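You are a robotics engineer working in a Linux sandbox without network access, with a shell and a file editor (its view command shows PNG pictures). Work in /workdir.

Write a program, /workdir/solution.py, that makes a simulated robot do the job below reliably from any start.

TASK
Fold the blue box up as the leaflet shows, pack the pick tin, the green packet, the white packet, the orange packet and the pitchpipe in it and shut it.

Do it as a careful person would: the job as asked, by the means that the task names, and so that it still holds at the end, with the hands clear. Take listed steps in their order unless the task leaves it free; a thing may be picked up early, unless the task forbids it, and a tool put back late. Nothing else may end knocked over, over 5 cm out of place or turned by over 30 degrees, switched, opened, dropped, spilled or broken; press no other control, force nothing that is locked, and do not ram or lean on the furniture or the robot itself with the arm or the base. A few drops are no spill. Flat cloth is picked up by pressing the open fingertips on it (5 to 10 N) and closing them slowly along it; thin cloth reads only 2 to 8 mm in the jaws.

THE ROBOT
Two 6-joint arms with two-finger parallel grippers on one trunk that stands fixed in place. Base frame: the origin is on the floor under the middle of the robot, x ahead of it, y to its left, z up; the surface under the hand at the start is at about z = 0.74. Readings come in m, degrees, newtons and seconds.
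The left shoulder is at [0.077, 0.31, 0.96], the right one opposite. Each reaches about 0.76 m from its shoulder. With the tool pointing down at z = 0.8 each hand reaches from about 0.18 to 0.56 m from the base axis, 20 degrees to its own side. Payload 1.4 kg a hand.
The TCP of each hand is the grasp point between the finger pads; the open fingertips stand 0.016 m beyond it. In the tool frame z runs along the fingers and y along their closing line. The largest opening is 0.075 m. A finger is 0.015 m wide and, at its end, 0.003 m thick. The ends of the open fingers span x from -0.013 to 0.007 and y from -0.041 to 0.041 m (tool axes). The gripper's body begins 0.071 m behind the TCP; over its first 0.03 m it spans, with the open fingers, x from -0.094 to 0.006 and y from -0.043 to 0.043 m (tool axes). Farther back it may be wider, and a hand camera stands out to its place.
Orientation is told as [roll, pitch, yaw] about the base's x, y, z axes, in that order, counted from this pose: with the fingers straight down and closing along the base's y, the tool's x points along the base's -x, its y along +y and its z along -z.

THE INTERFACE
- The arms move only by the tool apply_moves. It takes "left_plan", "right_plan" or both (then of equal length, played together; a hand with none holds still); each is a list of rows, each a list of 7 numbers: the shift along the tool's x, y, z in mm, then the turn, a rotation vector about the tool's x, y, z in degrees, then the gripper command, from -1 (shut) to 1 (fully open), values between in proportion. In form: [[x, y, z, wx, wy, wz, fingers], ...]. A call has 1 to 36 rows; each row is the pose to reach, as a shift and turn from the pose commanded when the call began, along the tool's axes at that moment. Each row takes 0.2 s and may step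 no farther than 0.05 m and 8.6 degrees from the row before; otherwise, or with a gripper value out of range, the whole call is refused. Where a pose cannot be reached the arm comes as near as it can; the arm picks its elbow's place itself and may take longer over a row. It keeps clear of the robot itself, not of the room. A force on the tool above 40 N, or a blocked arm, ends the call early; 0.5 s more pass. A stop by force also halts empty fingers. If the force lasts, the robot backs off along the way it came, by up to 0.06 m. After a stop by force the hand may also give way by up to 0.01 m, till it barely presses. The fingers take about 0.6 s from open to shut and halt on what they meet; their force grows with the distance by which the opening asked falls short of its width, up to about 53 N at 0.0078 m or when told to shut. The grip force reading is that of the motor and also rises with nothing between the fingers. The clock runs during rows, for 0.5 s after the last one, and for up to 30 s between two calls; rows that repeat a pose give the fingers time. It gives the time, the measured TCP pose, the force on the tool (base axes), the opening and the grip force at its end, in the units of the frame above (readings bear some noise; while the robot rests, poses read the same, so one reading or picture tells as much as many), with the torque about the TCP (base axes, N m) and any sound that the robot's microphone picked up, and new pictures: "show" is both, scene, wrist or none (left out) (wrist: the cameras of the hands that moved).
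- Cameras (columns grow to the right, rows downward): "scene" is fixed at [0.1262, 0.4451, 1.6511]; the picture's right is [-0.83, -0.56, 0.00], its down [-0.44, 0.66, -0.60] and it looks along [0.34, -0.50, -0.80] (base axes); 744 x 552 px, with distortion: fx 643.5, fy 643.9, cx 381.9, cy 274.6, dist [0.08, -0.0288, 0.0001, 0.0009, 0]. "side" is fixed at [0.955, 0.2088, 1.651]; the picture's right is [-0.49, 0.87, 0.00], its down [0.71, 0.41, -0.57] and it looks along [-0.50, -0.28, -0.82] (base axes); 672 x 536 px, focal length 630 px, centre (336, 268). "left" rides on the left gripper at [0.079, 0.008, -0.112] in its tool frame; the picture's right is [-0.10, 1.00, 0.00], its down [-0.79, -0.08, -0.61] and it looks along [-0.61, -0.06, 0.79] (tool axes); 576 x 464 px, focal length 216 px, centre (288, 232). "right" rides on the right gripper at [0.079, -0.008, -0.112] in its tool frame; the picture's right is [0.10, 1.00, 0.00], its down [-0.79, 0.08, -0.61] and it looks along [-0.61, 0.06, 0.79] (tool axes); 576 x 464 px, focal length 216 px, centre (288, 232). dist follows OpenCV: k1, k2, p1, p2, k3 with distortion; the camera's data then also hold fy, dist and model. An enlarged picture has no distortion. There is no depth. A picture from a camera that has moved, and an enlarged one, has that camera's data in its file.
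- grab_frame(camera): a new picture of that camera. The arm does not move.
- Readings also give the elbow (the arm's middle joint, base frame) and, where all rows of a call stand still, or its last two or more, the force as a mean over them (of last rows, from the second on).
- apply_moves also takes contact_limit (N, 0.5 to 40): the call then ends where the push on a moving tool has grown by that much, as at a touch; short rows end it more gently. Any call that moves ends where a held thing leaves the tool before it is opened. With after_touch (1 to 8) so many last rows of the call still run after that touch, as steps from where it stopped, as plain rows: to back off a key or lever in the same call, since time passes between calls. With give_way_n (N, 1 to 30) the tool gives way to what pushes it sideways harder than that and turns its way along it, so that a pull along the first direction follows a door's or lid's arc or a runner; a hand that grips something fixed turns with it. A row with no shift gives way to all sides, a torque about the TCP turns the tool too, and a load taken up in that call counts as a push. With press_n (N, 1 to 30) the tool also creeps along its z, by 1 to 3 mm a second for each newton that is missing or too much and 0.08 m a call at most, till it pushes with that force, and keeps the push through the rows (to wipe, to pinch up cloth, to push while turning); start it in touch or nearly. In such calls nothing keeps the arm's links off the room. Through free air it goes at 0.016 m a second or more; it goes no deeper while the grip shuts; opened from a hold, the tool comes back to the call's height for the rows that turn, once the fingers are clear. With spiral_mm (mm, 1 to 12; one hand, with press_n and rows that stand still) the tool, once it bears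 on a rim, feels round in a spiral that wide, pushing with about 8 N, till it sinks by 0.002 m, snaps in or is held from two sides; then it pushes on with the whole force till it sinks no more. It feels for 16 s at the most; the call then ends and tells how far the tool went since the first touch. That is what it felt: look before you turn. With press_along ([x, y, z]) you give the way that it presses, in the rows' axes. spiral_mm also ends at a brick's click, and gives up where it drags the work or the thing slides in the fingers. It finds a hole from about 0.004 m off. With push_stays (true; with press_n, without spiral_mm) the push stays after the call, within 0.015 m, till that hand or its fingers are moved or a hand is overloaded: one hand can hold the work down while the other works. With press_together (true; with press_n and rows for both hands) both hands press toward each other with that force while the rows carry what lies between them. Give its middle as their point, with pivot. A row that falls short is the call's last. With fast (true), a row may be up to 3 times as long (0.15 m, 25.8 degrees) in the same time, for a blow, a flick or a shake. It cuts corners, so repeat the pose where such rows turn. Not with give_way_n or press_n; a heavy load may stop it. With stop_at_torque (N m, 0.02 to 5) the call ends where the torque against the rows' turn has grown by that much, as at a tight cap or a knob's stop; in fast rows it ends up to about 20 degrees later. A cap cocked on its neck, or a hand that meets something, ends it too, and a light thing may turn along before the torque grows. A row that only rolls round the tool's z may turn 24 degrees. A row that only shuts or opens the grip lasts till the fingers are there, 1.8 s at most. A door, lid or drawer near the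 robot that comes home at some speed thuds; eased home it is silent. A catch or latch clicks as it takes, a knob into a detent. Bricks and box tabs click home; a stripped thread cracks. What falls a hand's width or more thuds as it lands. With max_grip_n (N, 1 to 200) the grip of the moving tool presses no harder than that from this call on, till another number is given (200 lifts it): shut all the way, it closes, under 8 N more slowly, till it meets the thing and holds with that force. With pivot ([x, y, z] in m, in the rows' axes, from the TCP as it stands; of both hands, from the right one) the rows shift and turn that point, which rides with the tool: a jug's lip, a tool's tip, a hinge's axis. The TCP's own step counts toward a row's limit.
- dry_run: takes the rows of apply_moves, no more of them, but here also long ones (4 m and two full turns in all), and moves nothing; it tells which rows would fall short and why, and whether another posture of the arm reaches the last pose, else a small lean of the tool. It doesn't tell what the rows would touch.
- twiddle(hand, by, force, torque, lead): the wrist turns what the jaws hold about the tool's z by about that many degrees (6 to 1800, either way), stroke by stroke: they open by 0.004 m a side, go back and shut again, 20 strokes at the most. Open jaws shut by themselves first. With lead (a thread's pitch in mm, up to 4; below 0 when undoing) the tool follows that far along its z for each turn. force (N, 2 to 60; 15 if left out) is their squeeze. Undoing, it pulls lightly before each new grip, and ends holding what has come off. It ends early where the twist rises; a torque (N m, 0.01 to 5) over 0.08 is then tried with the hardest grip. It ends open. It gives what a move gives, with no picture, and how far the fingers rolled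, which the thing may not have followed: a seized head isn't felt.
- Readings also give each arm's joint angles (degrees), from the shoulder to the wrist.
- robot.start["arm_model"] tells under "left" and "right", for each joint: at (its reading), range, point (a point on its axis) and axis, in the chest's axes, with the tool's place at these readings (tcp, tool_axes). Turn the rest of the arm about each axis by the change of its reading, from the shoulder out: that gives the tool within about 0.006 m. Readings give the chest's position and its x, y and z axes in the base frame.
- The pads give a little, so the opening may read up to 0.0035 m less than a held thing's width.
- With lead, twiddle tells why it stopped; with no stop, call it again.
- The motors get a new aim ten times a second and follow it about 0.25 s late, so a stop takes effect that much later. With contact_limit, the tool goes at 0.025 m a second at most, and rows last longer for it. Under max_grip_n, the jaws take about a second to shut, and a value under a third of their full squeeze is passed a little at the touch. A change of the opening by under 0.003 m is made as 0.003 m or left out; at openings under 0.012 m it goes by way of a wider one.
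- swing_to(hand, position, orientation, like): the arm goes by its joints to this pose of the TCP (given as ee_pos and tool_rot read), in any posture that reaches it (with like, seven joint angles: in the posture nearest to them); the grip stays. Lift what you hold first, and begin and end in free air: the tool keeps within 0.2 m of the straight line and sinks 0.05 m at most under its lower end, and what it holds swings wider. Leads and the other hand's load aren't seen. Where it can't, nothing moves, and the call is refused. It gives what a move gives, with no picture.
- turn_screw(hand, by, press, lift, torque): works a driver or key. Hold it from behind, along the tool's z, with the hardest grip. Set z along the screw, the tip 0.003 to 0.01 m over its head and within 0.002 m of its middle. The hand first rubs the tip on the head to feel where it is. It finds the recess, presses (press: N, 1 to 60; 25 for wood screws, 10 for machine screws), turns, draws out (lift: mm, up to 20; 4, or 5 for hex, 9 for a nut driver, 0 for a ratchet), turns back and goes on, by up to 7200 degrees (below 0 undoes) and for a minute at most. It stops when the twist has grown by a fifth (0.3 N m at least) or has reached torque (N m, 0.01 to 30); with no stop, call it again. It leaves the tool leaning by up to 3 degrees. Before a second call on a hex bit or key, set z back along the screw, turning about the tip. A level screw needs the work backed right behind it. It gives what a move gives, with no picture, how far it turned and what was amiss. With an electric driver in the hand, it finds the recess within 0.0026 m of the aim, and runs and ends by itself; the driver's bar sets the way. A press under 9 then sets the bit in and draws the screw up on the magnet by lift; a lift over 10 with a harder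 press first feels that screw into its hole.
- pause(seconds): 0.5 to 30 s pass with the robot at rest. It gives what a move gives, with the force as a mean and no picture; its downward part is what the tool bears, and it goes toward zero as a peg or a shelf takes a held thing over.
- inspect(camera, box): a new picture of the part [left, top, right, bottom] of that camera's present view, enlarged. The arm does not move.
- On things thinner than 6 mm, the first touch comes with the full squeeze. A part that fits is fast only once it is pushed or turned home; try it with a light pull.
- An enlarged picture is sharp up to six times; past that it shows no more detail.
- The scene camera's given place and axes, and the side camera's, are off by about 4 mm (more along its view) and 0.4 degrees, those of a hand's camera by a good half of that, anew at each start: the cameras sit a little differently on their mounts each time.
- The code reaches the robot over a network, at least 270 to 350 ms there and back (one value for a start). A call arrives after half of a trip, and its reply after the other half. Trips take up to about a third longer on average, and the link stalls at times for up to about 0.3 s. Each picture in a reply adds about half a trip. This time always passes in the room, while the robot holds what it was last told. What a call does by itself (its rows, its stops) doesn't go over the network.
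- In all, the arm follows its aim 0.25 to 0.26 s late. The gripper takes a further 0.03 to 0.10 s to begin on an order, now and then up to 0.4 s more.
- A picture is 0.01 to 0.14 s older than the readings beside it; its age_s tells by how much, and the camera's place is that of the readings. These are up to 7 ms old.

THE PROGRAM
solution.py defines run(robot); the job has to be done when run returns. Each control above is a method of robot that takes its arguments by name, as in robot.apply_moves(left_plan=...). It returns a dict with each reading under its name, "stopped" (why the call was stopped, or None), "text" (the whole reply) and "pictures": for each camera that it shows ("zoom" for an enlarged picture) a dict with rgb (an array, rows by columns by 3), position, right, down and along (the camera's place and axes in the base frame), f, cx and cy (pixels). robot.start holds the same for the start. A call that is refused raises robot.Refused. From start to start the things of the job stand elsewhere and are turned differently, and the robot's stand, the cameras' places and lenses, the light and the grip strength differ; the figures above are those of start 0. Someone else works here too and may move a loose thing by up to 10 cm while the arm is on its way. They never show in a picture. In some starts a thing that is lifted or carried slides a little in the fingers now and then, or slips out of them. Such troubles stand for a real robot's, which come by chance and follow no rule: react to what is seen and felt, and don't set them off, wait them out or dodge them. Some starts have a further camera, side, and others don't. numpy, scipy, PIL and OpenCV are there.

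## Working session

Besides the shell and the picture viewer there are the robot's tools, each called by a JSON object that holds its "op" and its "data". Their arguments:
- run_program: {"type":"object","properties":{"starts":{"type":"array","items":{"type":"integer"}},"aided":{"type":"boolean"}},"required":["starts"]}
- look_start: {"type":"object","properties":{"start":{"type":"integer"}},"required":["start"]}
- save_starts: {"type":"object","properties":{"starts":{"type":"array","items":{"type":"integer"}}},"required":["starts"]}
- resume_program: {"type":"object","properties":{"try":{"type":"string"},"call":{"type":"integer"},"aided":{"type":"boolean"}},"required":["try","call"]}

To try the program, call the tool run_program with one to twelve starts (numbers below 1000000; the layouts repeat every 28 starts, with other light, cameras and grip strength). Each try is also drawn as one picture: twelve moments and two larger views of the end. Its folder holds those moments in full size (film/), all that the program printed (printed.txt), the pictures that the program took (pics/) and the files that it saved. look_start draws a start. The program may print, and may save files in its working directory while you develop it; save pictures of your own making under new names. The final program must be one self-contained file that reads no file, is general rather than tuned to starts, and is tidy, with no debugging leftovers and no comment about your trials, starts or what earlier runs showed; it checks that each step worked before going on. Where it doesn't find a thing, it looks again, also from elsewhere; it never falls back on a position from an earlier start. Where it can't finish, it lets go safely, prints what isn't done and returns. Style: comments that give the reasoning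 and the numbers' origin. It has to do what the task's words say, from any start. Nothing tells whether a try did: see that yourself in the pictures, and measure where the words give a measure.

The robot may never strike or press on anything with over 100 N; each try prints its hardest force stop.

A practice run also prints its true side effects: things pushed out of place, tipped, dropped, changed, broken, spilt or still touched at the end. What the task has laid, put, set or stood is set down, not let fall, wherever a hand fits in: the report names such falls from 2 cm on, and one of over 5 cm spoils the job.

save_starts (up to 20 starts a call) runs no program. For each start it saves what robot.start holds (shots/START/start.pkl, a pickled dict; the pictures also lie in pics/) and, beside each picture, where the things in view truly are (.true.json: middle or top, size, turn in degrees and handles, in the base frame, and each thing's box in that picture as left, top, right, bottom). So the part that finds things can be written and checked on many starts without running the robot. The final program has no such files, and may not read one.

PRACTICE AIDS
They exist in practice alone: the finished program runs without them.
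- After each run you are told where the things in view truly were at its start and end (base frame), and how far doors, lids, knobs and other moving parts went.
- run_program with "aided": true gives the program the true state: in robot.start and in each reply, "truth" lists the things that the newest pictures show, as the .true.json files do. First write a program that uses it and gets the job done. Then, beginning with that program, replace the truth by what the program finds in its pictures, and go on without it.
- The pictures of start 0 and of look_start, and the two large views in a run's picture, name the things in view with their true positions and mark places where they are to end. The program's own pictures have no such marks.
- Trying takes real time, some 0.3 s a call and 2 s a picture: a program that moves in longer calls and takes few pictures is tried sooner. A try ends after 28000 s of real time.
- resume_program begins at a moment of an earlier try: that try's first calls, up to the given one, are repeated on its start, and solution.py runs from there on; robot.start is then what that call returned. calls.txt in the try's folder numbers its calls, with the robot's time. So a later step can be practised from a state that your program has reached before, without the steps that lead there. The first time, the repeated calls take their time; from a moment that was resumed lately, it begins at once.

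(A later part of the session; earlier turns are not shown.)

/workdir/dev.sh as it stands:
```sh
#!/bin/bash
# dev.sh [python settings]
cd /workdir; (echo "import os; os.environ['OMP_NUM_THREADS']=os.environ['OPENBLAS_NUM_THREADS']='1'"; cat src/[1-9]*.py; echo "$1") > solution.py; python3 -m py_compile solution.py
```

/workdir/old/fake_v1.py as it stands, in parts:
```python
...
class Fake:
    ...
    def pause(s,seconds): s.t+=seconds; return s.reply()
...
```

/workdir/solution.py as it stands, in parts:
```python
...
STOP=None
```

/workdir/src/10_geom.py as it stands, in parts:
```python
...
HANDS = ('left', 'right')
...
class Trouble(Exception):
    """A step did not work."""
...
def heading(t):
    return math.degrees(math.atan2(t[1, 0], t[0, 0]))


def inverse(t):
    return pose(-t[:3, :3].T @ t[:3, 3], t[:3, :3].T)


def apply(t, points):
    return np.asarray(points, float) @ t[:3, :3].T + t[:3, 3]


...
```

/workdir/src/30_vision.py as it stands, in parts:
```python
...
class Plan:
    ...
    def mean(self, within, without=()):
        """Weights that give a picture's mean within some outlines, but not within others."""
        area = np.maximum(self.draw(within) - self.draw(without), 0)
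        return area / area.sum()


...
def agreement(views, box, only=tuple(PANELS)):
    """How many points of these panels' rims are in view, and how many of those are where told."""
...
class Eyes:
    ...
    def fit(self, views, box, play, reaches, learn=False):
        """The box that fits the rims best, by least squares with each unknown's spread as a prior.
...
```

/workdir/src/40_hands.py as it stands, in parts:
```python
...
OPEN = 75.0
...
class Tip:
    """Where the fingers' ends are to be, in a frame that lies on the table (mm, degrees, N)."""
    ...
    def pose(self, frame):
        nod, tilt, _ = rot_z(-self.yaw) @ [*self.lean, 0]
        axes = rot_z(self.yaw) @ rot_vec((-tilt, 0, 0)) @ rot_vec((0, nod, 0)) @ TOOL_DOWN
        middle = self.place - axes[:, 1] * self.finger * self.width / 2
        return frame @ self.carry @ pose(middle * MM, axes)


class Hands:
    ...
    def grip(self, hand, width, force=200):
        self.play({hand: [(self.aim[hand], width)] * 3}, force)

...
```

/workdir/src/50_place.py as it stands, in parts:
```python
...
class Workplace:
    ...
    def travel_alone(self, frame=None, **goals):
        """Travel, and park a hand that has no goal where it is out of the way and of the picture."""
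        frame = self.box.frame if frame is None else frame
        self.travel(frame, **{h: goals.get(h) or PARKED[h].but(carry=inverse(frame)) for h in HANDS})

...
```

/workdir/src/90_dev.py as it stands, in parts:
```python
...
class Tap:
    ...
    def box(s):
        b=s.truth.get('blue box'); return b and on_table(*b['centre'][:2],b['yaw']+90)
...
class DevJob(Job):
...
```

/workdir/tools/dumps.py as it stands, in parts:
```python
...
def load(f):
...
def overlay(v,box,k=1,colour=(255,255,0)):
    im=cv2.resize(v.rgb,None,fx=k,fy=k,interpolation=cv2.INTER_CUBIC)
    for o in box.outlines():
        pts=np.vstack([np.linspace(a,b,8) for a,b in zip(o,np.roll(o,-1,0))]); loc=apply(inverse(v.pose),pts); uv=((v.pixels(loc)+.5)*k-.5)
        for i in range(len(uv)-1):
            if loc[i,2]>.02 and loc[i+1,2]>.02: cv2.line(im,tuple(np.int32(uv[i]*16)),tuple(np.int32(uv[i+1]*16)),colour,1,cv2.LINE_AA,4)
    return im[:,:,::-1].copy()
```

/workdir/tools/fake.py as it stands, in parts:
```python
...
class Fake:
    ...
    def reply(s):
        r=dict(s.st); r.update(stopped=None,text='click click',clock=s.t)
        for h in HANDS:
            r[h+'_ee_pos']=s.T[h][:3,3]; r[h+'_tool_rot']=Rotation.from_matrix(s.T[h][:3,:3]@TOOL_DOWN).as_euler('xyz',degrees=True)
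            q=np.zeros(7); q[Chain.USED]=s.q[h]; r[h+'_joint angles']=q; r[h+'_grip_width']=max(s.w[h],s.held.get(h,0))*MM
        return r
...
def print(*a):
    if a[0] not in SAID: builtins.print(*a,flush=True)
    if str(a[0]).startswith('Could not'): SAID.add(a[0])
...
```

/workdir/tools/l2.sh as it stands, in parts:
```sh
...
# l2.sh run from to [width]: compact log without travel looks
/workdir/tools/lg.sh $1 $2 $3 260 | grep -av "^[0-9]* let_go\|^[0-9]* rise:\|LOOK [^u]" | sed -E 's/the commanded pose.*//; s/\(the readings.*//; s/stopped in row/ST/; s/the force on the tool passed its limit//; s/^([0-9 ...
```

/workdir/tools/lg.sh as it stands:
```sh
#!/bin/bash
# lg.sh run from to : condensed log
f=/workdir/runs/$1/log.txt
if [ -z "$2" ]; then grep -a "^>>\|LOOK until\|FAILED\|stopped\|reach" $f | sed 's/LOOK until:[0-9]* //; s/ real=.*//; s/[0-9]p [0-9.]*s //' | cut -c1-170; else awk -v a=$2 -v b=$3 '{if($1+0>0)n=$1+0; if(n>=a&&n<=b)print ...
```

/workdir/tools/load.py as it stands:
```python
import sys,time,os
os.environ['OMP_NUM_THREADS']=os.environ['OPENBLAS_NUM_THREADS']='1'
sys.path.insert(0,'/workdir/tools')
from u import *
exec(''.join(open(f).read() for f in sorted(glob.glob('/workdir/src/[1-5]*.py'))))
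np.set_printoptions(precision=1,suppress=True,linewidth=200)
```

View /workdir/v/a.png

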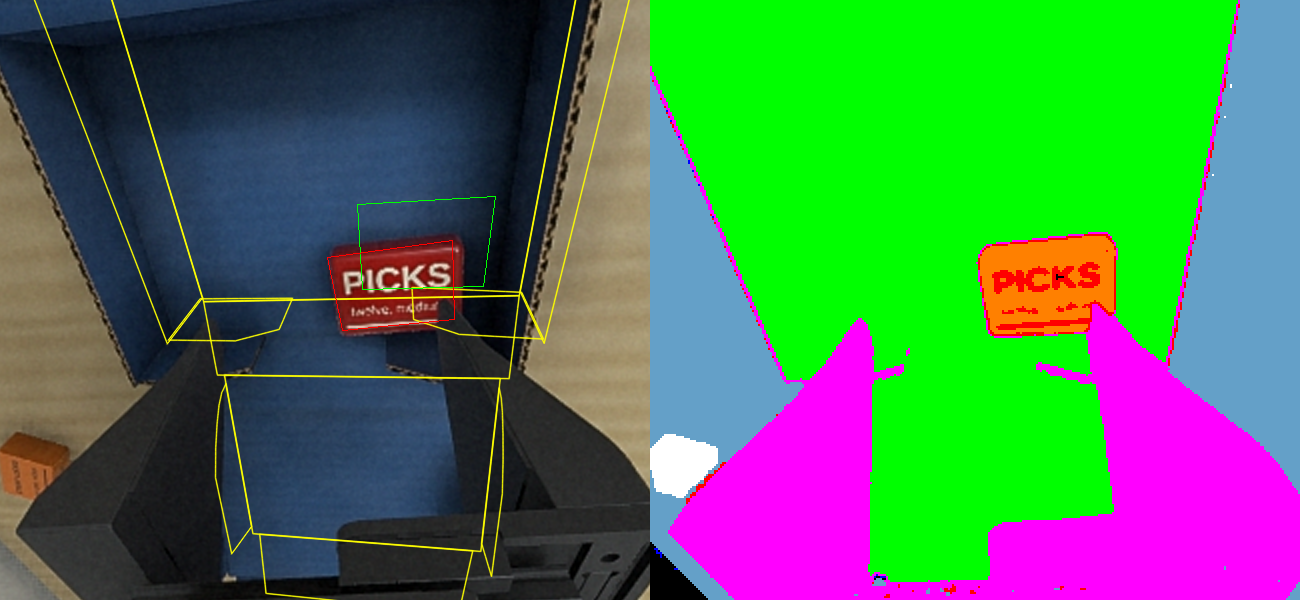

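```bash
cd /workdir; sed -n 276,474p src/30_vision.py
```

```text
    rows = np.arange(len(pixels))
    a, b, c = (fall[rows, best + k] for k in (-1, 0, 1))
    peak = np.clip(0.25 * (a - c) / np.minimum(a - 2 * b + c, -1e-6), -0.25, 0.25)
    return offsets[best] + peak, good[rows, best], clear[:, len(offsets) // 2]


def agreement(views, box, only=tuple(PANELS)):
    """How many points of these panels' rims are in view, and how many of those are where told."""
    poses, in_view, met = box.poses(), 0, 0
    for view in views:
        _, _, pixels, normals = visible_rims(view, poses, only)
        _, found, clear = find_rims(view, pixels, normals, 1.5 if view.joints is None else 3)
        in_view, met = in_view + (found | clear).sum(), met + found.sum()
    return in_view, met


def creased(box, name, angle):
    """The box with one crease folded. The wall's top is too narrow to see, and goes with the inner wall."""
    return box.folded({name: angle, **({'top': 0.82 * angle} if name == 'inner' else {})})


def open_cells(view, box, moving):
    """Rays that pass the box 8 mm apart, beside those of its panels that are not `moving`, and for
    each whether it meets blue (1) or wood (-1)."""
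    middle = apply(inverse(view.pose) @ box.frame, [0.05, 0, 0.03])
    spacing = max(3, round(0.008 * view.focal[0] / np.linalg.norm(middle)))
    votes = (view.shows('blue') - view.shows('wood'))[::spacing, ::spacing]
    rays = view.rays(spacing * np.argwhere(votes)[:, ::-1].astype(float))
    near = np.linalg.norm(np.cross(unit(rays), middle), axis=1) < 0.28
    rays, votes = rays[near], votes[votes != 0][near]
    free = first_hit({n: inverse(view.pose) @ t for n, t in box.poses().items() if n not in moving}, rays) < 0
    return rays[free], votes[free]


def seek_creases(views, box, ranges):
    """Find one crease after the other within its range, by the rims and by the blue that its panels
    cover. Gives the merit of the result, the share of those rims that it explains, and the box."""
    def merit(box, panels):
        (in_view, met), poses = agreement(views, box, panels), box.poses()
        covered = sum(votes[first_hit({n: inverse(view.pose) @ poses[n] for n in moving}, rays) >= 0].sum()
                      for view, (rays, votes) in zip(views, cells))
        return met - 0.4 * in_view + covered, met / max(in_view, 1)

    moving = [n for n in PANELS if any(n in carried_by(name) for name in ranges)]
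    cells = [open_cells(view, box, moving) for view in views]
    for name, (low, high) in ranges.items():
        # Steps that move the panel's far end by about 3 mm.
        far = max(np.abs((PANELS[n].outline - PANELS[name].point[:2]) @ PANELS[name].axis[[1, 0]]).max()
                  for n in carried_by(name))
        angles = np.arange(low, high + 0.1, max(1.5, 0.17 / far))
        merits = [merit(creased(box, name, angle), carried_by(name))[0] for angle in angles]
        box = creased(box, name, angles[np.argmax(merits - 0.1 * np.abs(angles - box.angles.get(name, 0)))])
    return *merit(box, moving), box


class Eyes:
    """Takes pictures, and fits the box to them, and with it the errors of cameras and joints."""

    def __init__(self, robot, hands):
        self.robot, self.hands = robot, hands
        self.fixed = [name for name in ('side', 'scene') if name in robot.start['pictures']]
        self.forget()

    def forget(self):
        """Start the errors (mm, degrees) anew, with the spreads that the robot's data sheet tells."""
        spreads = {name: (4, 4, 7, 0.5, 0.5, 0.5) for name in self.fixed}
        for hand in HANDS:
            spreads.update({hand: (2.5, 2.5, 4.5, 0.25, 0.25, 0.25), (hand, 'joints'): (2.5,) * 6})
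        self.errors = {key: np.zeros(6) for key in spreads}
        self.covariance = np.diag(np.ravel(list(spreads.values())) ** 2)
        self.hands.offset = {hand: self.errors[hand, 'joints'] for hand in HANDS}

    def learn(self, change, covariance):
        for error, more in zip(self.errors.values(), change.reshape(-1, 6)):
            error += more
        # The arms sag differently in each posture, so their offsets never count as quite known.
        drift = [0.1 if isinstance(key, tuple) else 0 for key in self.errors]
        self.covariance = covariance + np.diag(np.repeat(drift, 6) ** 2)

    def feel(self, hand, height):
        """Learn from shut fingers that rest at a known height. Pictures alone hardly tell a camera
        that sits too high on its hand from a hand that is too high."""
        tool, points, axes = self.hands.links(hand)
        tip = min(apply(tool @ TIP, rectangle(-6, 6, -2.5, 2.5) * MM), key=lambda corner: corner[2])
        rise = np.radians(np.cross(axes, tip - points)[:, 2]) / MM
        row = np.ravel([rise * (key == (hand, 'joints')) for key in self.errors])
        gain = self.covariance @ row / (row @ self.covariance @ row + 0.5)
        self.learn(gain * (height - tip[2]) / MM, self.covariance - np.outer(gain, row @ self.covariance))

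    def views(self, hands):
        return [self.view(camera) for camera in (*self.fixed, *hands)]

    def view(self, camera):
        view = View(self.robot.grab_frame(camera=camera)['pictures'][camera], camera)
        if camera in HANDS:
            view.seat = inverse(read_pose(self.hands.reply, camera)) @ view.pose
            view.joints = self.hands.joints(camera)
        self.place(view)
        return view

    def place(self, view, mount=0.0, offset=0.0):
        """Give a view its true pose. Returns its arm's joint axes as (points, directions)."""
        mount = self.errors[view.camera] + mount
        view.pose = view.seat @ pose(mount[:3] * MM, rot_vec(mount[3:]))
        if view.joints is None:
            return None
        q = view.joints + self.hands.offset[view.camera] + offset
        tool, *axes = self.hands.chain[view.camera].forward(q)
        view.pose = tool @ view.pose
        return axes

    def fit(self, views, box, play, reaches, learn=False):
        """The box that fits the rims best, by least squares with each unknown's spread as a prior.

        The unknowns, in mm and degrees: the box's place, its creases (`play` gives their spreads),
        a small error of each view's own and, to `learn` them, the cameras' mounts and the joints'
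        offsets. The rims are sought anew for each of the `reaches` (mm)."""
        spread = {'box': [30, 30, 10], 'creases': [play.get(name, 1e-3) for name in PANELS]}
        for i, view in enumerate(views):
            spread[i] = np.repeat((0.4, 0.03) if view.joints is None else (0.8, 0.25), 3)
        prior = np.diag(np.concatenate(list(spread.values())) ** -2.0)
        own = len(prior)
        if learn:
            prior = block_diag(prior, np.linalg.inv(self.covariance))
            spread.update(self.errors)
        ends = np.cumsum([0] + [len(s) for s in spread.values()])
        column = {key: slice(a, b) for key, a, b in zip(spread, ends, ends[1:])}
        x, information = np.zeros(len(prior)), prior
        hangs = np.array([[n in carried_by(crease) for crease in PANELS] for n in PANELS])

        def value(key):
            return x[column[key]] if key in column else 0.0

        def moved():
            dx, dy, turn = value('box')
            angles = {n: box.angles.get(n, 0.0) + d for n, d in zip(PANELS, value('creases'))}
            return Box(box.frame @ pose((dx * MM, dy * MM, 0), rot_z(turn)), angles)

        for reach in reaches:
            now, rows, misses, scales = moved(), [], [], []
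            poses = now.poses()
            creases = ([apply(t, PANELS[n].point) for n, t in poses.items()],
                       [t[:3, :3] @ PANELS[n].axis for n, t in poses.items()])
            for i, view in enumerate(views):
                arm = self.place(view, value(i) + value(view.camera), value((view.camera, 'joints')))
                index, local, pixels, normals = visible_rims(view, poses, PANELS)
                if len(index) < 10:
                    continue
                span = max(2, round(reach * MM * view.focal[0] / np.median(local[:, 2])))
                miss, found, _ = find_rims(view, pixels, normals, span)
                # How far a rim's image moves along its normal for each m that its point moves.
                across = normals * view.focal / local[:, 2:]
                pull = np.c_[across, -(across * local[:, :2]).sum(1) / local[:, 2]] @ view.pose[:3, :3].T
                moment = np.cross(apply(view.pose, local), pull)

                def by_turns(points, axes):
                    return np.radians(moment @ np.transpose(axes) + pull @ np.cross(points, axes).T)

                def by_motion(t):
                    return np.c_[pull @ t[:3, :3] * MM, by_turns([t[:3, 3]] * 3, t[:3, :3].T)]

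                jac = np.zeros((len(index), len(x)))
                jac[:, column['box']] = by_motion(now.frame)[:, [0, 1, 5]]
                jac[:, column['creases']] = by_turns(*creases) * hangs[index]
                jac[:, column[i]] = -by_motion(view.pose)
                if learn:
                    jac[:, column[view.camera]] = jac[:, column[i]]
                    if arm:
                        jac[:, column[view.camera, 'joints']] = -by_turns(*arm)
                rows.append(jac[found])
                misses.append(miss[found])
                scales.append(np.full(found.sum(), 0.3 + span / 4))
            if not rows:
                break
            jac, miss, scale = map(np.concatenate, (rows, misses, scales))
            step = np.zeros(len(x))
            for _ in range(4):
                # Neighbouring points share their errors, so each counts as if 2 px were its noise.
                weight = 0.25 / (1 + ((miss - jac @ step) / scale) ** 2)
                information = (jac.T * weight) @ jac + prior
                step = np.linalg.solve(information, jac.T @ (weight * miss) - prior @ x)
            x += step
        if learn:
            self.learn(x[own:], np.linalg.inv(information)[own:, own:])
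        for i, view in enumerate(views):
            self.place(view, value(i))
        return moved()

    def track(self, views, box, ranges):
        """The box after small moves, and with the creases in `ranges` anywhere within those."""
        play = {name: 4 for name in PANELS if abs(box.angles.get(name, 0)) > 3}
        box = self.fit(views, box, play, (10, 5))
        if ranges:
            found = [seek_creases(views, box, ranges)]
            if found[0][1] < 0.7:  # the first search took the last crease to be where it should
                name, (low, high) = list(ranges.items())[-1]
                found += [seek_creases(views, creased(box, name, a), ranges) for a in np.arange(low, high, 15)]
            box = max(found, key=lambda result: result[0])[2]
        return self.fit(views, box, {**play, **dict.fromkeys(ranges, 8)}, (5, 3, 2))
```

```bash
cd /workdir; cat > /tmp/t2.py <<'E'
exec(open('/workdir/tools/dumps.py').read())
import glob,re
for f in sorted(glob.glob('/workdir/runs/089_start*/look*.pkl')):
    d=pickle.load(open(f,'rb'))
    if 'thing' not in d or not d['tag'].startswith('carry:1371'): continue
    d,W,views=load(f); v=views[-1]
    if v.joints is None: continue
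    B=W.box.frame; c=apply(inverse(B),v.pose[:3,3])*1000
    if np.hypot(*c[:2])>90: continue
    a0=agreement([v],W.box); p0=v.pose.copy()
    b=W.eyes.fit([v],W.box,{},(30,20,12,8,5,3)); e=inverse(B)@b.frame
    print(f[14:26],f[-7:-4],v.camera[0],d['thing'][:4],'%d/%d'%a0,'%d/%d'%agreement([v],b),np.round(e[:2,3]*1000),round(heading(e)), np.round(v.joints))
E
python3 /tmp/t2.py
```

```text
089_start29/ 350 l pick 154/116 153/115 [-0.  1.] 0 [49. 72. 22. 79. 85. 47.]
089_start29/ 369 l gree 143/81 137/104 [-2. -0.] -1 [49. 70. 25. 77. 85. 47.]
089_start29/ 388 l whit 151/113 150/113 [-0. -0.] 0 [49. 69. 28. 76. 85. 46.]
089_start29/ 407 r oran 159/119 159/119 [0. 1.] 0 [22. 33. 95. 54. 82. 24.]
089_start29/ 426 r pitc 157/120 158/119 [ 0. -0.] 0 [22. 33. 95. 54. 82. 24.]
089_start34/ 300 l pick 144/120 141/120 [-0.  0.] 0 [43. 63. 40. 72. 81. 38.]
089_start34/ 316 l gree 124/56 120/90 [-2.  1.] -1 [43. 64. 39. 73. 81. 37.]
089_start34/ 347 l whit 155/101 153/100 [-0.  0.] 0 [43. 64. 39. 73. 81. 37.]
089_start34/ 363 r oran 111/37 109/65 [-1. -1.] 1 [26. 37. 87. 54. 83. 32.]
089_start34/ 379 r pitc 119/11 130/83 [ 1. -6.] 0 [26. 37. 88. 54. 83. 31.]
089_start43/ 321 l pick 165/57 174/122 [ 3. -6.] 0 [44. 73. 21. 81. 82. 44.]
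089_start43/ 358 l gree 141/44 143/124 [ 0. -3.] -1 [44. 72. 23. 80. 82. 44.]
089_start43/ 377 l whit 148/121 150/122 [ 0. -0.] 0 [44. 72. 23. 80. 82. 44.]
089_start43/ 415 r oran 141/48 134/113 [-4. -1.] 1 [26. 35. 90. 50. 85. 27.]
089_start43/ 434 r pitc 145/124 143/123 [-0.  0.] 0 [26. 34. 92. 49. 85. 26.]
089_start45/ 312 l pick 123/1 141/71 [11. -8.] 0 [44. 73. 20. 81. 83. 41.]
089_start47/ 275 l pick 157/79 159/126 [-2. -1.] 0 [44. 66. 35. 78. 82. 39.]
089_start47/ 306 l gree 169/79 166/120 [-2.  1.] -1 [44. 66. 34. 78. 82. 39.]
089_start47/ 322 l whit 166/123 166/125 [-1. -0.] 0 [45. 66. 35. 78. 82. 38.]
089_start47/ 338 r oran 154/58 151/92 [-1.  0.] 0 [27. 38. 86. 58. 84. 33.]
089_start47/ 354 r pitc 155/93 155/88 [ 0. -1.] 0 [27. 38. 86. 59. 84. 33.]
089_start51/ 369 l pick 118/12 109/79 [-0. -3.] -1 [44. 72. 22. 79. 81. 40.]
089_start51/ 406 l gree 119/4 123/85 [ 4. -5.] 0 [45. 71. 24. 78. 81. 40.]
089_start51/ 425 l whit 108/2 102/40 [ 5. -4.] 0 [45. 72. 21. 80. 81. 40.]
089_start52/ 284 l pick 147/53 146/116 [-2. -1.] 0 [46. 64. 38. 74. 83. 42.]
089_start52/ 315 l gree 183/104 183/113 [-0. -1.] -1 [46. 63. 40. 72. 83. 41.]
089_start52/ 331 l whit 185/114 186/116 [-1. -1.] 0 [46. 63. 40. 72. 83. 41.]
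089_start52/ 347 r oran 193/102 190/109 [1. 1.] 0 [26. 37. 88. 59. 83. 31.]
089_start52/ 378 r pitc 160/110 160/112 [-0.  1.] 0 [26. 38. 87. 59. 83. 32.]
089_start53/ 291 l pick 142/115 140/128 [-1. -1.] 0 [46. 65. 37. 67. 82. 43.]
089_start53/ 322 l gree 147/99 141/119 [-1. -0.] -1 [46. 64. 38. 66. 83. 43.]
089_start53/ 338 l whit 155/124 157/124 [0. 0.] 0 [46. 64. 37. 67. 82. 42.]
089_start53/ 354 r oran 155/81 159/130 [-2.  0.] 1 [23. 35. 91. 52. 82. 26.]
089_start53/ 370 r pitc 153/125 152/125 [-0.  1.] 0 [23. 35. 91. 52. 82. 26.]
089_start54/ 300 l pick 124/96 123/105 [-1.  0.] 0 [44. 72. 24. 77. 80. 39.]
089_start54/ 331 l gree 125/63 113/94 [-1.  1.] -2 [44. 71. 25. 76. 80. 39.]
089_start54/ 356 l whit 48/19 59/47 [-0. -1.] 1 [ 42.  44.  87.  57. 125.  97.]
089_start54/ 372 l whit 133/58 126/104 [ 0. -3.] 0 [44. 67. 33. 72. 80. 37.]
089_start54/ 389 r oran 119/71 115/100 [-1. -1.] 1 [22. 37. 88. 55. 82. 26.]
089_start54/ 420 r pitc 146/8 130/105 [-2. -7.] 0 [22. 37. 88. 56. 83. 25.]
089_start55/ 323 l pick 146/65 133/118 [-2. -4.] 0 [50. 66. 34. 64. 83. 48.]
089_start55/ 359 l gree 137/52 124/105 [-3. -4.] 0 [50. 66. 35. 63. 83. 48.]
089_start55/ 424 r oran 148/120 148/116 [-1. -1.] 0 [20. 33. 95. 55. 87. 20.]
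089_start55/ 440 r pitc 158/117 159/118 [-0. -1.] 0 [20. 33. 95. 55. 87. 20.]
```

```bash
cd /workdir; cat > /tmp/t3.py <<'E'
exec(open('/workdir/tools/dumps.py').read())
ims=[]
for n in('312','314','316'):
    d,W,views=load(f'/workdir/runs/089_start45/look{n}.pkl'); v=views[-1]; r=d['pics'][-1][1]
    print(n,v.camera,agreement([v],W.box),agreement(views[:1],W.box),np.round(v.pose[:3,3]*1000),np.round(v.pose[:3,2],3),r['clock'],r['left_ee_pos'],r['pictures']['left']['position'],{k:x for k,x in r['pictures']['left'].items() if k in('age_s',)},W.box.frame[:2,3]*1000,np.round(d['offset']['left'],1))
    ims.append(overlay(v,W.box)[::1,100:480])
cv2.imwrite('/workdir/v/a.png',np.hstack(ims))
E
python3 /tmp/t3.py
```

```text
312 left (np.int64(123), np.int64(1)) (np.int64(206), np.int64(198)) [309. -61. 950.] [ 0.6 -0.2 -0.8] 616.6 [0.3954, -0.0907, 0.8474] [ 0.3 -0.1  1. ] {'age_s': 0.082} [348.7 -91.9] [ 1.1  0.6 -0.   2.3 -0.  -1.1]
314 left (np.int64(121), np.int64(105)) (np.int64(205), np.int64(193)) [308. -61. 950.] [ 0.6 -0.2 -0.8] 616.6 [0.3954, -0.0907, 0.8474] [ 0.3 -0.1  1. ] {'age_s': 0.075} [348.1 -93.4] [ 1.1  0.7 -0.3  2.7  0.1 -1.1]
316 left (np.int64(121), np.int64(103)) (np.int64(207), np.int64(197)) [308. -61. 950.] [ 0.6 -0.2 -0.8] 616.6 [0.3954, -0.0907, 0.8474] [ 0.3 -0.1  1. ] {'age_s': 0.088} [348.1 -93.5] [ 1.1  0.8 -0.4  2.8  0.2 -1.1]
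```

View /workdir/v/a.png

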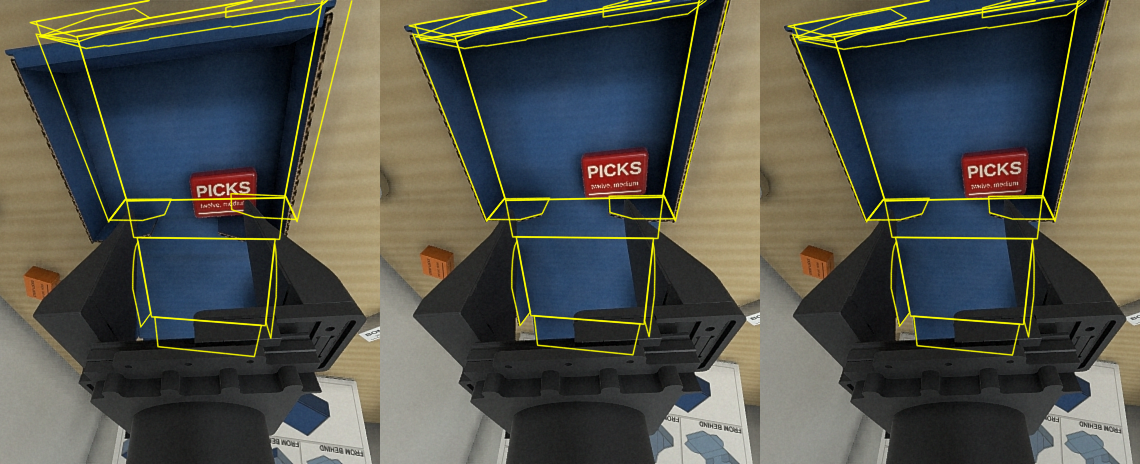

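```bash
cd /workdir; cat exp/note.py; cat > exp/x40.py <<'E'
def exp(s):
    R=s.hands.robot; k=s.__dict__.setdefault('k',0); s.k+=1
    if k>=1: raise Trouble('end')
    def pic():
        p=R.grab_frame(camera='left')['pictures']['left']; return np.float32(np.asarray(p['rgb'])[:220,120:460].mean(-1)),p
    for rep in range(4):
        s.travel_alone(left=Tip((37,36,79),(-18,0),width=66))
        s.travel_alone(left=Tip((28,8,88),(5,5),width=OPEN))
        if rep>=2: s.hands.grip('left',OPEN)
        e0=s.hands.reply['left_ee_pos']; R.grab_frame(camera='scene')
        a,pa=pic(); b,pb=pic(); c,pc=pic(); r=R.pause(seconds=1); d,pd=pic()
        print(rep,[np.round(cv2.phaseCorrelate(x,d)[0],1) for x in(a,b,c)],[p['age_s'] for p in(pa,pb,pc)],[np.round(np.subtract(p['position'],pd['position'])*1000,1) for p in(pa,pb,pc)],np.subtract(e0,r['left_ee_pos'])*1000)
DevJob.exp=exp; DevJob.steps=lambda s:[s.exp]*20; STOP='exp'
E
./dev.sh "$(cat exp/x40.py)"
```

```text
def note(s,tag,h='right'):
    H=s.hands; B=s.box.frame; t=inverse(B)@H.tip(h); w=H.width(h); T=H.robot
    a,b=[apply(t,[0,k*w/2*MM,0])*1000 for k in (1,-1)]
    c=T.box(); c=inverse(B)@c
    sys.stdout.write(f"{tag} {a} {b} w{w:.1f} g{H.reply[h+'_gripper_force']:.0f} F{np.round(B[:3,:3].T@H.reply[h+'_ft_force'])} box{c[:2,3]*1000-T.bias[:2]} {({ab(k):round(v) for k,v in T.seen.items() if abs(v)>1})}\n".replace('  ',' ').replace('[ ','['))
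```

{"op": "resume_program", "data": {"try": "089_start45", "call": 269, "aided": true}}

```text
start 45: the program ran to its end; ended at 588 s after 34 calls; force stops 0; side effects: none; picture: runs/090_start45/film.png
truly, at the start (base frame, m): blue box middle [0.435, -0.084, 0.741], turned -82.0 degrees; pick tin middle [0.457, 0.165, 0.748], turned -126.0 degrees; blue box inside top [0.436, -0.083, 0.743], turned -82.0 degrees; green packet middle [0.301, 0.125, 0.749], turned -119.0 degrees; white packet middle [0.607, 0.122, 0.748], turned 132.0 degrees; orange packet middle [0.522, -0.279, 0.75], turned 145.0 degrees; pitchpipe middle [0.382, -0.339, 0.748], turned 66.0 degrees; hand brush middle [0.355, 0.385, 0.889], turned -88.0 degrees; sponge middle [0.352, 0.675, 0.866]; blue box wall top middle [0.314, -0.101, 0.741], turned to -0.0 degrees (shut 90.0, open 0.0); blue box inner wall middle [0.288, -0.105, 0.741], turned to 0.0 degrees (shut 90.0, open 0.0); blue box front wall middle [0.34, -0.098, 0.741], turned to -0.0 degrees (shut 90.0, open 0.0); blue box right front ear middle [0.354, -0.207, 0.741], turned to -0.0 degrees (shut 90.0, open 0.0); maple blank middle [0.524, 0.57, 0.862], turned -90.0 degrees; sanding block middle [0.435, 0.675, 0.865], turned -84.0 degrees; blue box right side middle [0.451, -0.193, 0.741], turned to 0.0 degrees (shut 90.0, open 0.0)
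truly, at the end (base frame, m): blue box middle [0.365, -0.083, 0.741], turned -95.0 degrees; pick tin middle [0.457, 0.165, 0.748], turned -126.0 degrees; blue box inside top [0.367, -0.084, 0.743], turned -95.0 degrees; green packet middle [0.301, 0.125, 0.749], turned -119.0 degrees; white packet middle [0.623, 0.145, 0.748], turned 133.0 degrees; orange packet middle [0.522, -0.32, 0.75], turned 151.0 degrees; pitchpipe middle [0.382, -0.339, 0.748], turned 66.0 degrees; blue box left back ear middle [0.438, -0.029, 0.765], turned to 91.0 degrees (shut 90.0, open 0.0); blue box wall top middle [0.297, -0.078, 0.789], turned to 90.2 degrees (shut 90.0, open 0.0); blue box left side middle [0.372, 0.003, 0.765], turned to 89.2 degrees (shut 90.0, open 0.0); blue box right back ear middle [0.428, -0.149, 0.765], turned to 89.9 degrees (shut 90.0, open 0.0); blue box back wall middle [0.46, -0.091, 0.747], turned to 13.2 degrees (shut 90.0, open 0.0); blue box inner wall middle [0.301, -0.078, 0.765], turned to 88.9 degrees (shut 90.0, open 0.0); blue box front wall middle [0.294, -0.078, 0.765], turned to 89.4 degrees (shut 90.0, open 0.0); blue box right side middle [0.358, -0.17, 0.765], turned to 89.8 degrees (shut 90.0, open 0.0); blue box left front ear middle [0.302, -0.02, 0.765], turned to 89.6 degrees (shut 90.0, open 0.0)
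truly, parts that move: blue box wall top turns from 90 (shut) to 0 (open) degrees: -0 at the start, -0 to 96.4 on the way, 90.2 at the end; blue box inner wall turns from 90 (shut) to 0 (open) degrees: 0 at the start, 0 to 109.3 on the way, 88.9 at the end; blue box front wall turns from 90 (shut) to 0 (open) degrees: -0 at the start, -0 to 90.6 on the way, 89.4 at the end; blue box right front ear turns from 90 (shut) to 0 (open) degrees: -0 at the start, -29.1 to 157.5 on the way, 89.6 at the end; blue box right side turns from 90 (shut) to 0 (open) degrees: 0 at the start, 0 to 147.1 on the way, 89.8 at the end; blue box left side turns from 90 (shut) to 0 (open) degrees: 0 at the start, 0 to 147 on the way, 89.2 at the end; blue box left front ear turns from 90 (shut) to 0 (open) degrees: -0 at the start, -28.4 to 161.3 on the way, 89.6 at the end; blue box left back ear turns from 90 (shut) to 0 (open) degrees: 0 at the start, -28.3 to 162.2 on the way, 91 at the end
done
```

```bash
cd /workdir; grep -a ">>" runs/090_start45/log.txt | cut -c1-260; tail -4 runs/089_start45/calls.txt | cut -c1-150; sed -n 308,316p runs/089_start45/calls.txt | cut -c1-200
```

```text
>> 0 [array([0.1, 0.5]), array([0.1, 0.4]), array([0.1, 0.4])] [0.074, 0.09, 0.077] [array([-0.2,  0.2, -0.6]), array([-0.1,  0. ,  0. ]), array([-0.1,  0. ,  0. ])] [-4.1  3.5  1.1]
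>> 1 [array([0.4, 0.6]), array([-0.3,  0.8]), array([-0.3,  0.8])] [0.084, 0.097, 0.104] [array([-0.3,  0.2, -0.8]), array([0., 0., 0.]), array([0., 0., 0.])] [ 1.6 -1.5  1. ]
>> 2 [array([0.2, 0.4]), array([0.2, 0.4]), array([0.1, 0.4])] [0.094, 0.077, 0.094] [array([-0.1,  0. ,  0. ]), array([-0.1,  0. ,  0. ]), array([-0.1,  0. ,  0. ])] [-0.7  0.7 -1.3]
>> 3 [array([0.1, 0.4]), array([0.1, 0.4]), array([0.1, 0.4])] [0.094, 0.091, 0.081] [array([0. , 0.1, 0.1]), array([0. , 0.1, 0.1]), array([0. , 0.1, 0.1])] [0. 0. 0.]
>> END exp call 303 t=583 real=42 cpu=1
348 640.8 s grab_frame
349 642.6 s apply_moves
350 644.2 s apply_moves
351 647.1 s apply_moves
308 612.8 s apply_moves
309 614.9 s apply_moves
310 616.6 s apply_moves
311 616.9 s grab_frame
312 617.5 s grab_frame
313 618.1 s grab_frame
314 618.6 s grab_frame
315 619.3 s grab_frame
316 619.9 s grab_frame
```

```bash
cd /workdir; tools/lg.sh 089_start51 312 470 200 | grep -a "LOCATE\|>>\|stopped" | sed -E 's/the commanded pose.*//; s/LOCATE //' | cut -c1-175 | head -32; tools/lg.sh 089_start51 318 336 200 | sed -E 's/the commanded pose.*//' | cut -c1-170
```

```text
>> END fold_wings call 313 t=549 real=820 cpu=29
>> 316 RESYNC left confirm_aim:1034
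320 look_in:1303 l(155,297,4)w60F(-25,5,0) box(0,-2,1)0/0 stopped in row 7 (left hand): the force on the tool passed its limit at 40 N (the readings are from 
320 carry:1351 3p pick :(0,2)2 moved 0
>> Could not pack all five things (stopped in row 7 (left hand): the force on the tool passed its limit at 40 N (the readings are from after the stop); 
>> 324 RESYNC left confirm_aim:1034
>> refound 24 green:(-8,-0)-1
328 carry:1350 l(301,266,35)w60F(-23,4,-4) box(0,-4,1)-1/0 stopped in row 6 (left hand): the force on the tool passed its limit at 40 N (the readings are from 
>> Could not pack all five things (stopped in row 6 (left hand): the force on the tool passed its limit at 40 N (the readings are from after the stop); 
>> 332 RESYNC left confirm_aim:1034
339 carry:1351 3p pick :(-2,-0)-4 moved 3
350 carry:1371 3p pick :(1,-3)-1 moved 0
357 carry:1351 3p pick :(-1,-3)-1 moved 2
369 carry:1371 3p pick :(-1,2)4 moved 4
376 carry:1351 3p green:(-1,-2)-1 moved 8
387 carry:1371 3p green:(2,-6)1 moved 6
394 carry:1351 3p green:(0,-4)1 moved 3
406 carry:1371 3p green:(-2,2)-1 moved 6
413 carry:1351 3p white:(0,-5)2 moved 2
425 carry:1371 3p white:(-18,8)-1 moved 20
454 carry:1351 18p orang:(3,-4)-1 moved 2
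465 carry:1371 3p orang:(2,-3)0 moved 6
320 look_in:1303 l(155,297,4)w60F(-25,5,0) box(0,-2,1)0/0 stopped in row 7 (left hand): the force on the tool passed its limit at 40 N (the readings are from 
320 LOCATE carry:1351 3p pick :(0,2)2 moved 0
>> Could not pack all five things (stopped in row 7 (left hand): the force on the tool passed its limit at 40 N (the readings are from after the stop); 
321 let_go:1145 l(157,300,7)w75F(1,1,2) box(0,-2,1)0/0 
322 let_go:1145 box(0,-2,1)0/0 
323 rise:1020 l(190,294,124)w75F(-5,0,0) box(0,-2,1)0/0 
>> 324 RESYNC left confirm_aim:1034
>> refound 24 green:(-8,-0)-1
327 LOOK until:1159 3p 0.3s 281/244 e(0,-4)-0.7 s(-9,-11)1
328 carry:1350 l(301,266,35)w60F(-23,4,-4) box(0,-4,1)-1/0 stopped in row 6 (left hand): the force on the tool passed its limit at 40 N (the readings are from 
>> Could not pack all five things (stopped in row 6 (left hand): the force on the tool passed its limit at 40 N (the readings are from after the stop); 
329 let_go:1145 l(299,267,31)w74F(-3,0,0) box(0,-4,1)-1/0 
330 let_go:1145 box(0,-4,1)-1/0 
331 rise:1020 box(0,-4,1)-1/0 
>> 332 RESYNC left confirm_aim:1034
335 LOOK until:1159 3p 0.2s 235/186 e(-9,-3)0.3 s(-1,-12)-0
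336 carry:1350 l(309,267,58)w60F(6,0,-1) box(-9,-3,1)0/0 
```

View /workdir/runs/089_start51/film.png

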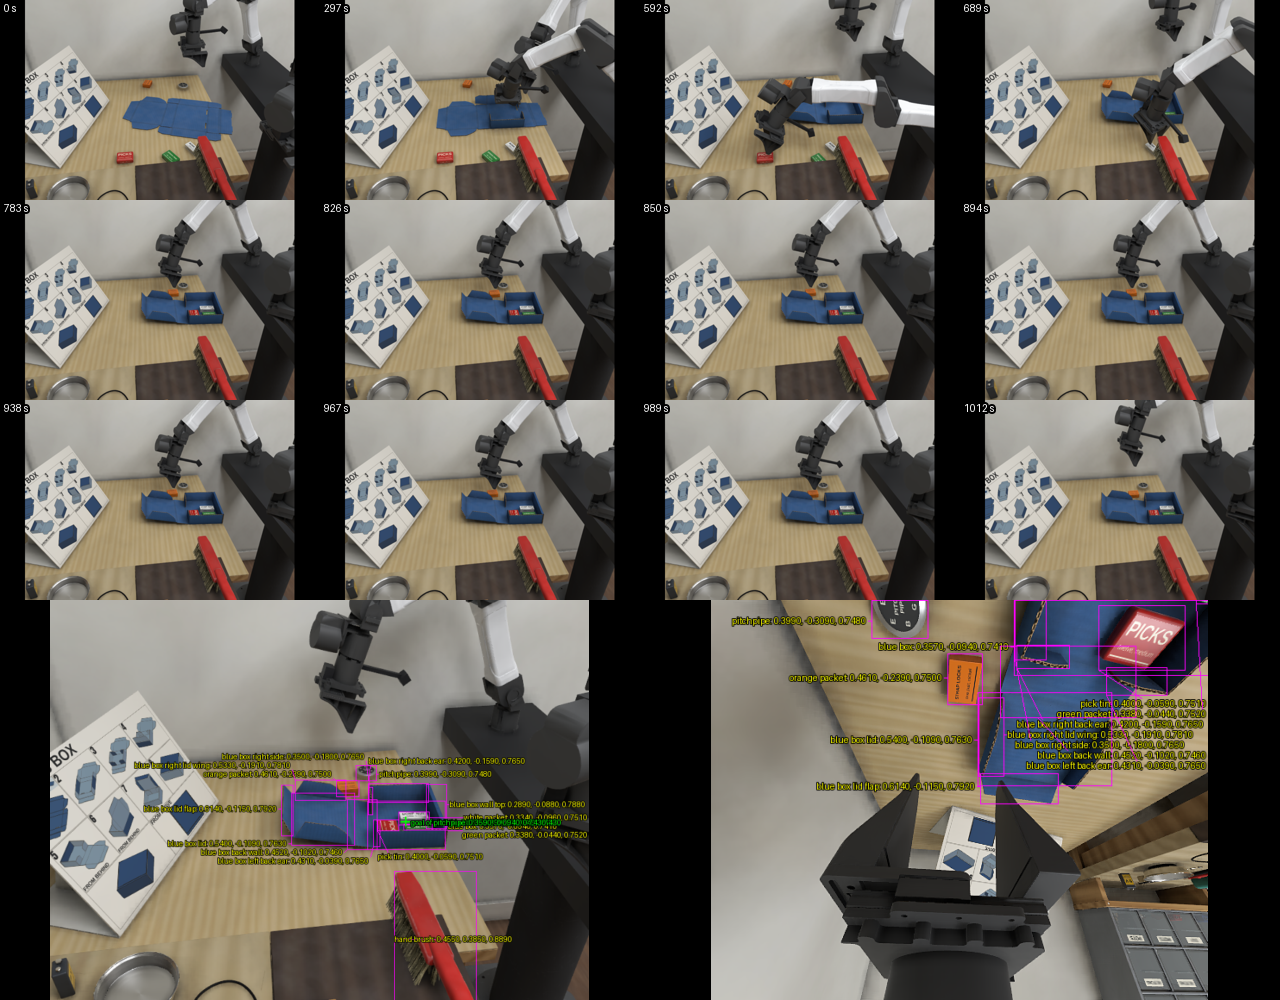

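```bash
cd /workdir; tools/lg.sh 089_start51 313 319 200 | cut -c1-170;  tools/lg.sh 089_start51 426 490 200 | sed -E 's/the commanded pose.*//; s/ box\(.*//' | cut -c1-130; grep -a "stopped" runs/089_start51/log.txt | cut -c1-120; sed -n 1,167p src/10_geom.py | grep -n "class Chain" 
```

```text
313 LOOK until:1159 4p 0.5s 589/566 e(0,-2)0.1 s(-9,-12)-0 rw:87(88)
>> END fold_wings call 313 t=549 real=820 cpu=29
314 carry:1350 l(328,264,66)w60F(-5,1,2) box(0,-2,1)0/0 
315 carry:1350 box(0,-2,1)0/0 
>> 316 RESYNC left confirm_aim:1034
428 LOOK until:1159 3p 0.3s 471/453 e(-0,-3)0.4 s(-9,-12)-0
431 LOOK until:1159 3p 0.3s 472/455 e(-0,-3)0.4 s(-9,-12)-0
432 carry:1350 r(239,-239,54)w56F(3,0,-2)
436 look_in:1303 r(27,-11,88)w73F(6,2,-1)
440 locate:1294
445 locate:1294
450 locate:1294
454 LOCATE carry:1351 18p orang:(3,-4)-1 moved 2
455 carry:1356 r(241,-238,47)w56F(-7,0,1)
456 carry:1357 r(240,-237,9)w56F(-7,0,1)
457 carry:1358 r(241,-238,8)w37F(7,0,2)
458 carry:1363 r(240,-237,17)w37F(1,1,-2)
459 carry:1364 r(109,-152,20)w37F(1,1,-1)
460 carry:1366 r(109,-152,7)w37F(-4,-1,7)
461 carry:1369 r(110,-152,6)w45F(-3,0,0)
462 carry:1370 r(110,-151,54)w45F(0,-2,-2)
465 LOCATE carry:1371 3p orang:(2,-3)0 moved 6
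468 LOOK until:1159 3p 0.2s 610/559 e(0,-4)0.3 s(-9,-11)-0
469 carry:1350 r(118,-150,56)w56F(-1,-1,1)
472 LOCATE carry:1351 3p orang:(2,-3)0 moved 0
473 carry:1356 r(116,-150,47)w56F(0,1,1)
474 carry:1357 r(116,-151,8)w56F(0,0,1)
475 carry:1358 r(116,-150,6)w38F(-1,-1,1)
476 carry:1363 r(115,-150,20)w38F(2,0,-3)
477 carry:1364 r(115,-150,20)w38F(0,-1,-3)
478 carry:1366 r(114,-150,6)w38F(-4,0,1)
479 carry:1369 r(115,-150,6)w46F(2,0,0)
480 carry:1370 r(116,-150,56)w46F(0,0,-2)
483 LOCATE carry:1371 3p orang:(2,-2)0 moved 3
486 LOOK until:1159 3p 0.3s 609/551 e(0,-3)0.4 s(-9,-11)-0
487 carry:1350 r(113,-148,55)w56F(3,0,0)
490 LOCATE carry:1351 3p orang:(2,-4)0 moved 2
74 prise:1577 r(-0,108,7)w74F(-2,-3,-2) box(2,-3,2)0/0 stopped in row 2 (right hand): the force on the tool passed its l
>> Could not prise up the left side (stopped in row 2 (right hand): the force on the tool passed its limit at 40 N (the 
77 rise:1020 r(11,120,58)w74F(-30,-27,-7) box(2,-3,2)0/0 stopped in row 10 (right hand): the force on the tool passed it
79 rise:1020 r(13,122,68)w74F(5,5,0) box(2,-3,2)0/0 stopped in row 6 (right hand): the force on the tool passed its limi
320 look_in:1303 l(155,297,4)w60F(-25,5,0) box(0,-2,1)0/0 stopped in row 7 (left hand): the force on the tool passed its
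>> Could not pack all five things (stopped in row 7 (left hand): the force on the tool passed its limit at 40 N (the rea
328 carry:1350 l(301,266,35)w60F(-23,4,-4) box(0,-4,1)-1/0 stopped in row 6 (left hand): the force on the tool passed it
>> Could not pack all five things (stopped in row 6 (left hand): the force on the tool passed its limit at 40 N (the rea
119:class Chain:
```

```bash
cd /workdir; sed -n '/^class Chain/,$p' src/10_geom.py
```

```text
class Chain:
    """One arm's kinematics, from robot.start['arm_model'] (its third joint is a dummy)."""
    USED = [0, 1, 3, 4, 5, 6]

    def __init__(self, start, hand):
        model = start['arm_model'][hand]
        chest = pose(start['chest position'], np.array(start['chest axes']).T)
        self.at = np.array(model['at'])[self.USED]
        self.low, self.high = np.array(model['range'])[self.USED].T
        self.low[2] = 12  # with its elbow straighter than this, an arm no longer gives way to a touch
        self.points = apply(chest, np.array(model['point'])[self.USED])
        self.axes = unit(np.array(model['axis'])[self.USED] @ chest[:3, :3].T)
        axes = Rotation.from_matrix(np.array(model['tool_axes']).T).as_matrix()
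        self.tool = chest @ pose(model['tcp'], axes)
        # A joint's motion is the exponential of its twist, which Rodrigues' formula gives.
        self.twists = np.zeros((6, 4, 4))
        self.twists[:, :3, :3] = np.cross(np.eye(3), self.axes[:, None])
        self.twists[:, :3, 3] = np.cross(self.points, self.axes)

    def forward(self, q):
        """The tool's pose, and a point and the direction of each joint's axis."""
        angles = np.radians(q - self.at)[:, None, None]
        turns = np.eye(4) + np.sin(angles) * self.twists + (1 - np.cos(angles)) * (self.twists @ self.twists)
        links = np.array(list(itertools.accumulate(turns, np.matmul)))
        points = (links[:, :3, :3] @ self.points[..., None])[..., 0] + links[:, :3, 3]
        return links[-1] @ self.tool, points, (links[:, :3, :3] @ self.axes[..., None])[..., 0]

    def guess(self, goal):
        """A posture near the one for this pose: the arm turned toward it, the wrist rolled."""
        toward = goal[:3, 3] - 0.2 * goal[:3, 2] - self.points[0]
        swing = math.degrees(math.atan2(toward[1], toward[0]))
        yaw = math.degrees(math.atan2(-goal[0, 1], goal[1, 1]))
        mirror = np.sign(self.axes[0, 2])  # the left arm counts these two joints the other way
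        return np.array([mirror * swing, 35, 110, 10, 90, mirror * np.clip(wrap(swing - yaw), -110, 110)])

    def solve(self, goal, q, margin=2.0):
        """Joint angles for a pose by damped least squares, and whether they reach it."""
        q = np.array(q, float)
        for _ in range(20):
            t, points, axes = self.forward(q)
            turn = np.radians(vec_rot(goal[:3, :3] @ t[:3, :3].T))
            error = np.r_[goal[:3, 3] - t[:3, 3], 0.2 * turn]
            if np.linalg.norm(error) < 1e-4:
                return q, True
            jac = np.vstack([np.cross(axes, t[:3, 3] - points).T, 0.2 * axes.T])
            step = np.degrees(np.linalg.solve(jac.T @ jac + 1e-5 * np.eye(6), jac.T @ error))
            step *= min(1.0, 25 / np.abs(step).max())
            q = np.clip(q + step, self.low + margin, self.high - margin)
        return q, False
```

```bash
cd /workdir; cat > /tmp/t4.py <<'E'
exec(open('/workdir/tools/dumps.py').read())
for n in sys.argv[2:]:
    d=pickle.load(open(f'/workdir/runs/{sys.argv[1]}/look{n}.pkl','rb')); r=d['pics'][-1][1]
    print(n,*[f"{h[0]} {r[h+'_joint angles']} {r[h+'_ee_pos']} F{r[h+'_ft_force']}" for h in HANDS],sep='\n  ')
print(d['model']['arm_model']['left']['range'])
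E
ls runs/089_start51/look0[67]*; python3 /tmp/t4.py 089_start51 072 320 327 339;  tools/lg.sh 089_start51 69 80 200 | sed -E 's/the commanded pose.*//; s/ box\([^ ]*//' | cut -c1-150
```

```text
runs/089_start51/look064.pkl
runs/089_start51/look068.pkl
runs/089_start51/look072.pkl
072
  l [-22.5, -3.0, 0.0, 94.3, 82.9, 88.5, -56.8] [0.2813, 0.4265, 1.0358] F[1.4, -0.5, 0.4]
  r [39.7, 69.8, 0.0, 30.6, 75.6, 94.0, 41.6] [0.4362, 0.0349, 0.8224] F[2.1, 1.1, -1.1]
320
  l [15.3, 81.4, 0.0, 22.4, 42.9, 97.4, 11.9] [0.6698, 0.146, 0.7751] F[-1.1, -0.4, -2.2]
  r [11.6, -6.0, 0.0, 102.0, 79.7, 86.6, -13.9] [0.2732, -0.2567, 1.0134] F[1.1, 0.0, -0.6]
327
  l [15.0, 68.0, 0.0, 21.0, 77.1, 97.5, 11.9] [0.5704, 0.1759, 0.8805] F[-16.9, 4.2, -3.1]
  r [11.9, -6.2, 0.0, 102.9, 79.2, 86.3, -13.8] [0.272, -0.2553, 1.0102] F[-0.5, -0.2, -0.4]
339
  l [15.2, 76.5, 0.0, 24.8, 39.2, 97.9, 12.4] [0.6895, 0.1436, 0.8202] F[5.6, -0.9, -0.8]
  r [11.3, -5.7, 0.0, 101.1, 80.4, 86.8, -14.1] [0.2745, -0.2585, 1.0164] F[1.3, 1.1, 0.2]
[[-148.0, 173.0], [-88.0, 118.0], [0.0, 0.0], [2.0, 175.0], [-88.0, 88.0], [2.0, 178.0], [-118.0, 118.0]]
69 prise:1574 r(-5,104,65)w74F(2,1,-1) 
72 LOOK prise:1574 3p 0.2s 758/589 e(1,-4)0.0 s(-8,0)-3
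73 prise:1576 r(9,114,26)w74F(-6,-7,12) 
74 prise:1577 r(-0,108,7)w74F(-2,-3,-2) stopped in row 2 (right hand): the force on the tool passed its limit at 40 N (the readings are from
>> Could not prise up the left side (stopped in row 2 (right hand): the force on the tool passed its limit at 40 N (the readings are from after the st
75 let_go:1145 
76 let_go:1145 r(-1,108,9)w74F(6,4,-1) 
77 rise:1020 r(11,120,58)w74F(-30,-27,-7) stopped in row 10 (right hand): the force on the tool passed its limit at 40 N (the readings are fro
78 rise:1020 
79 rise:1020 r(13,122,68)w74F(5,5,0) stopped in row 6 (right hand): the force on the tool passed its limit at 40 N (the readings are from
80 rise:1020 
```

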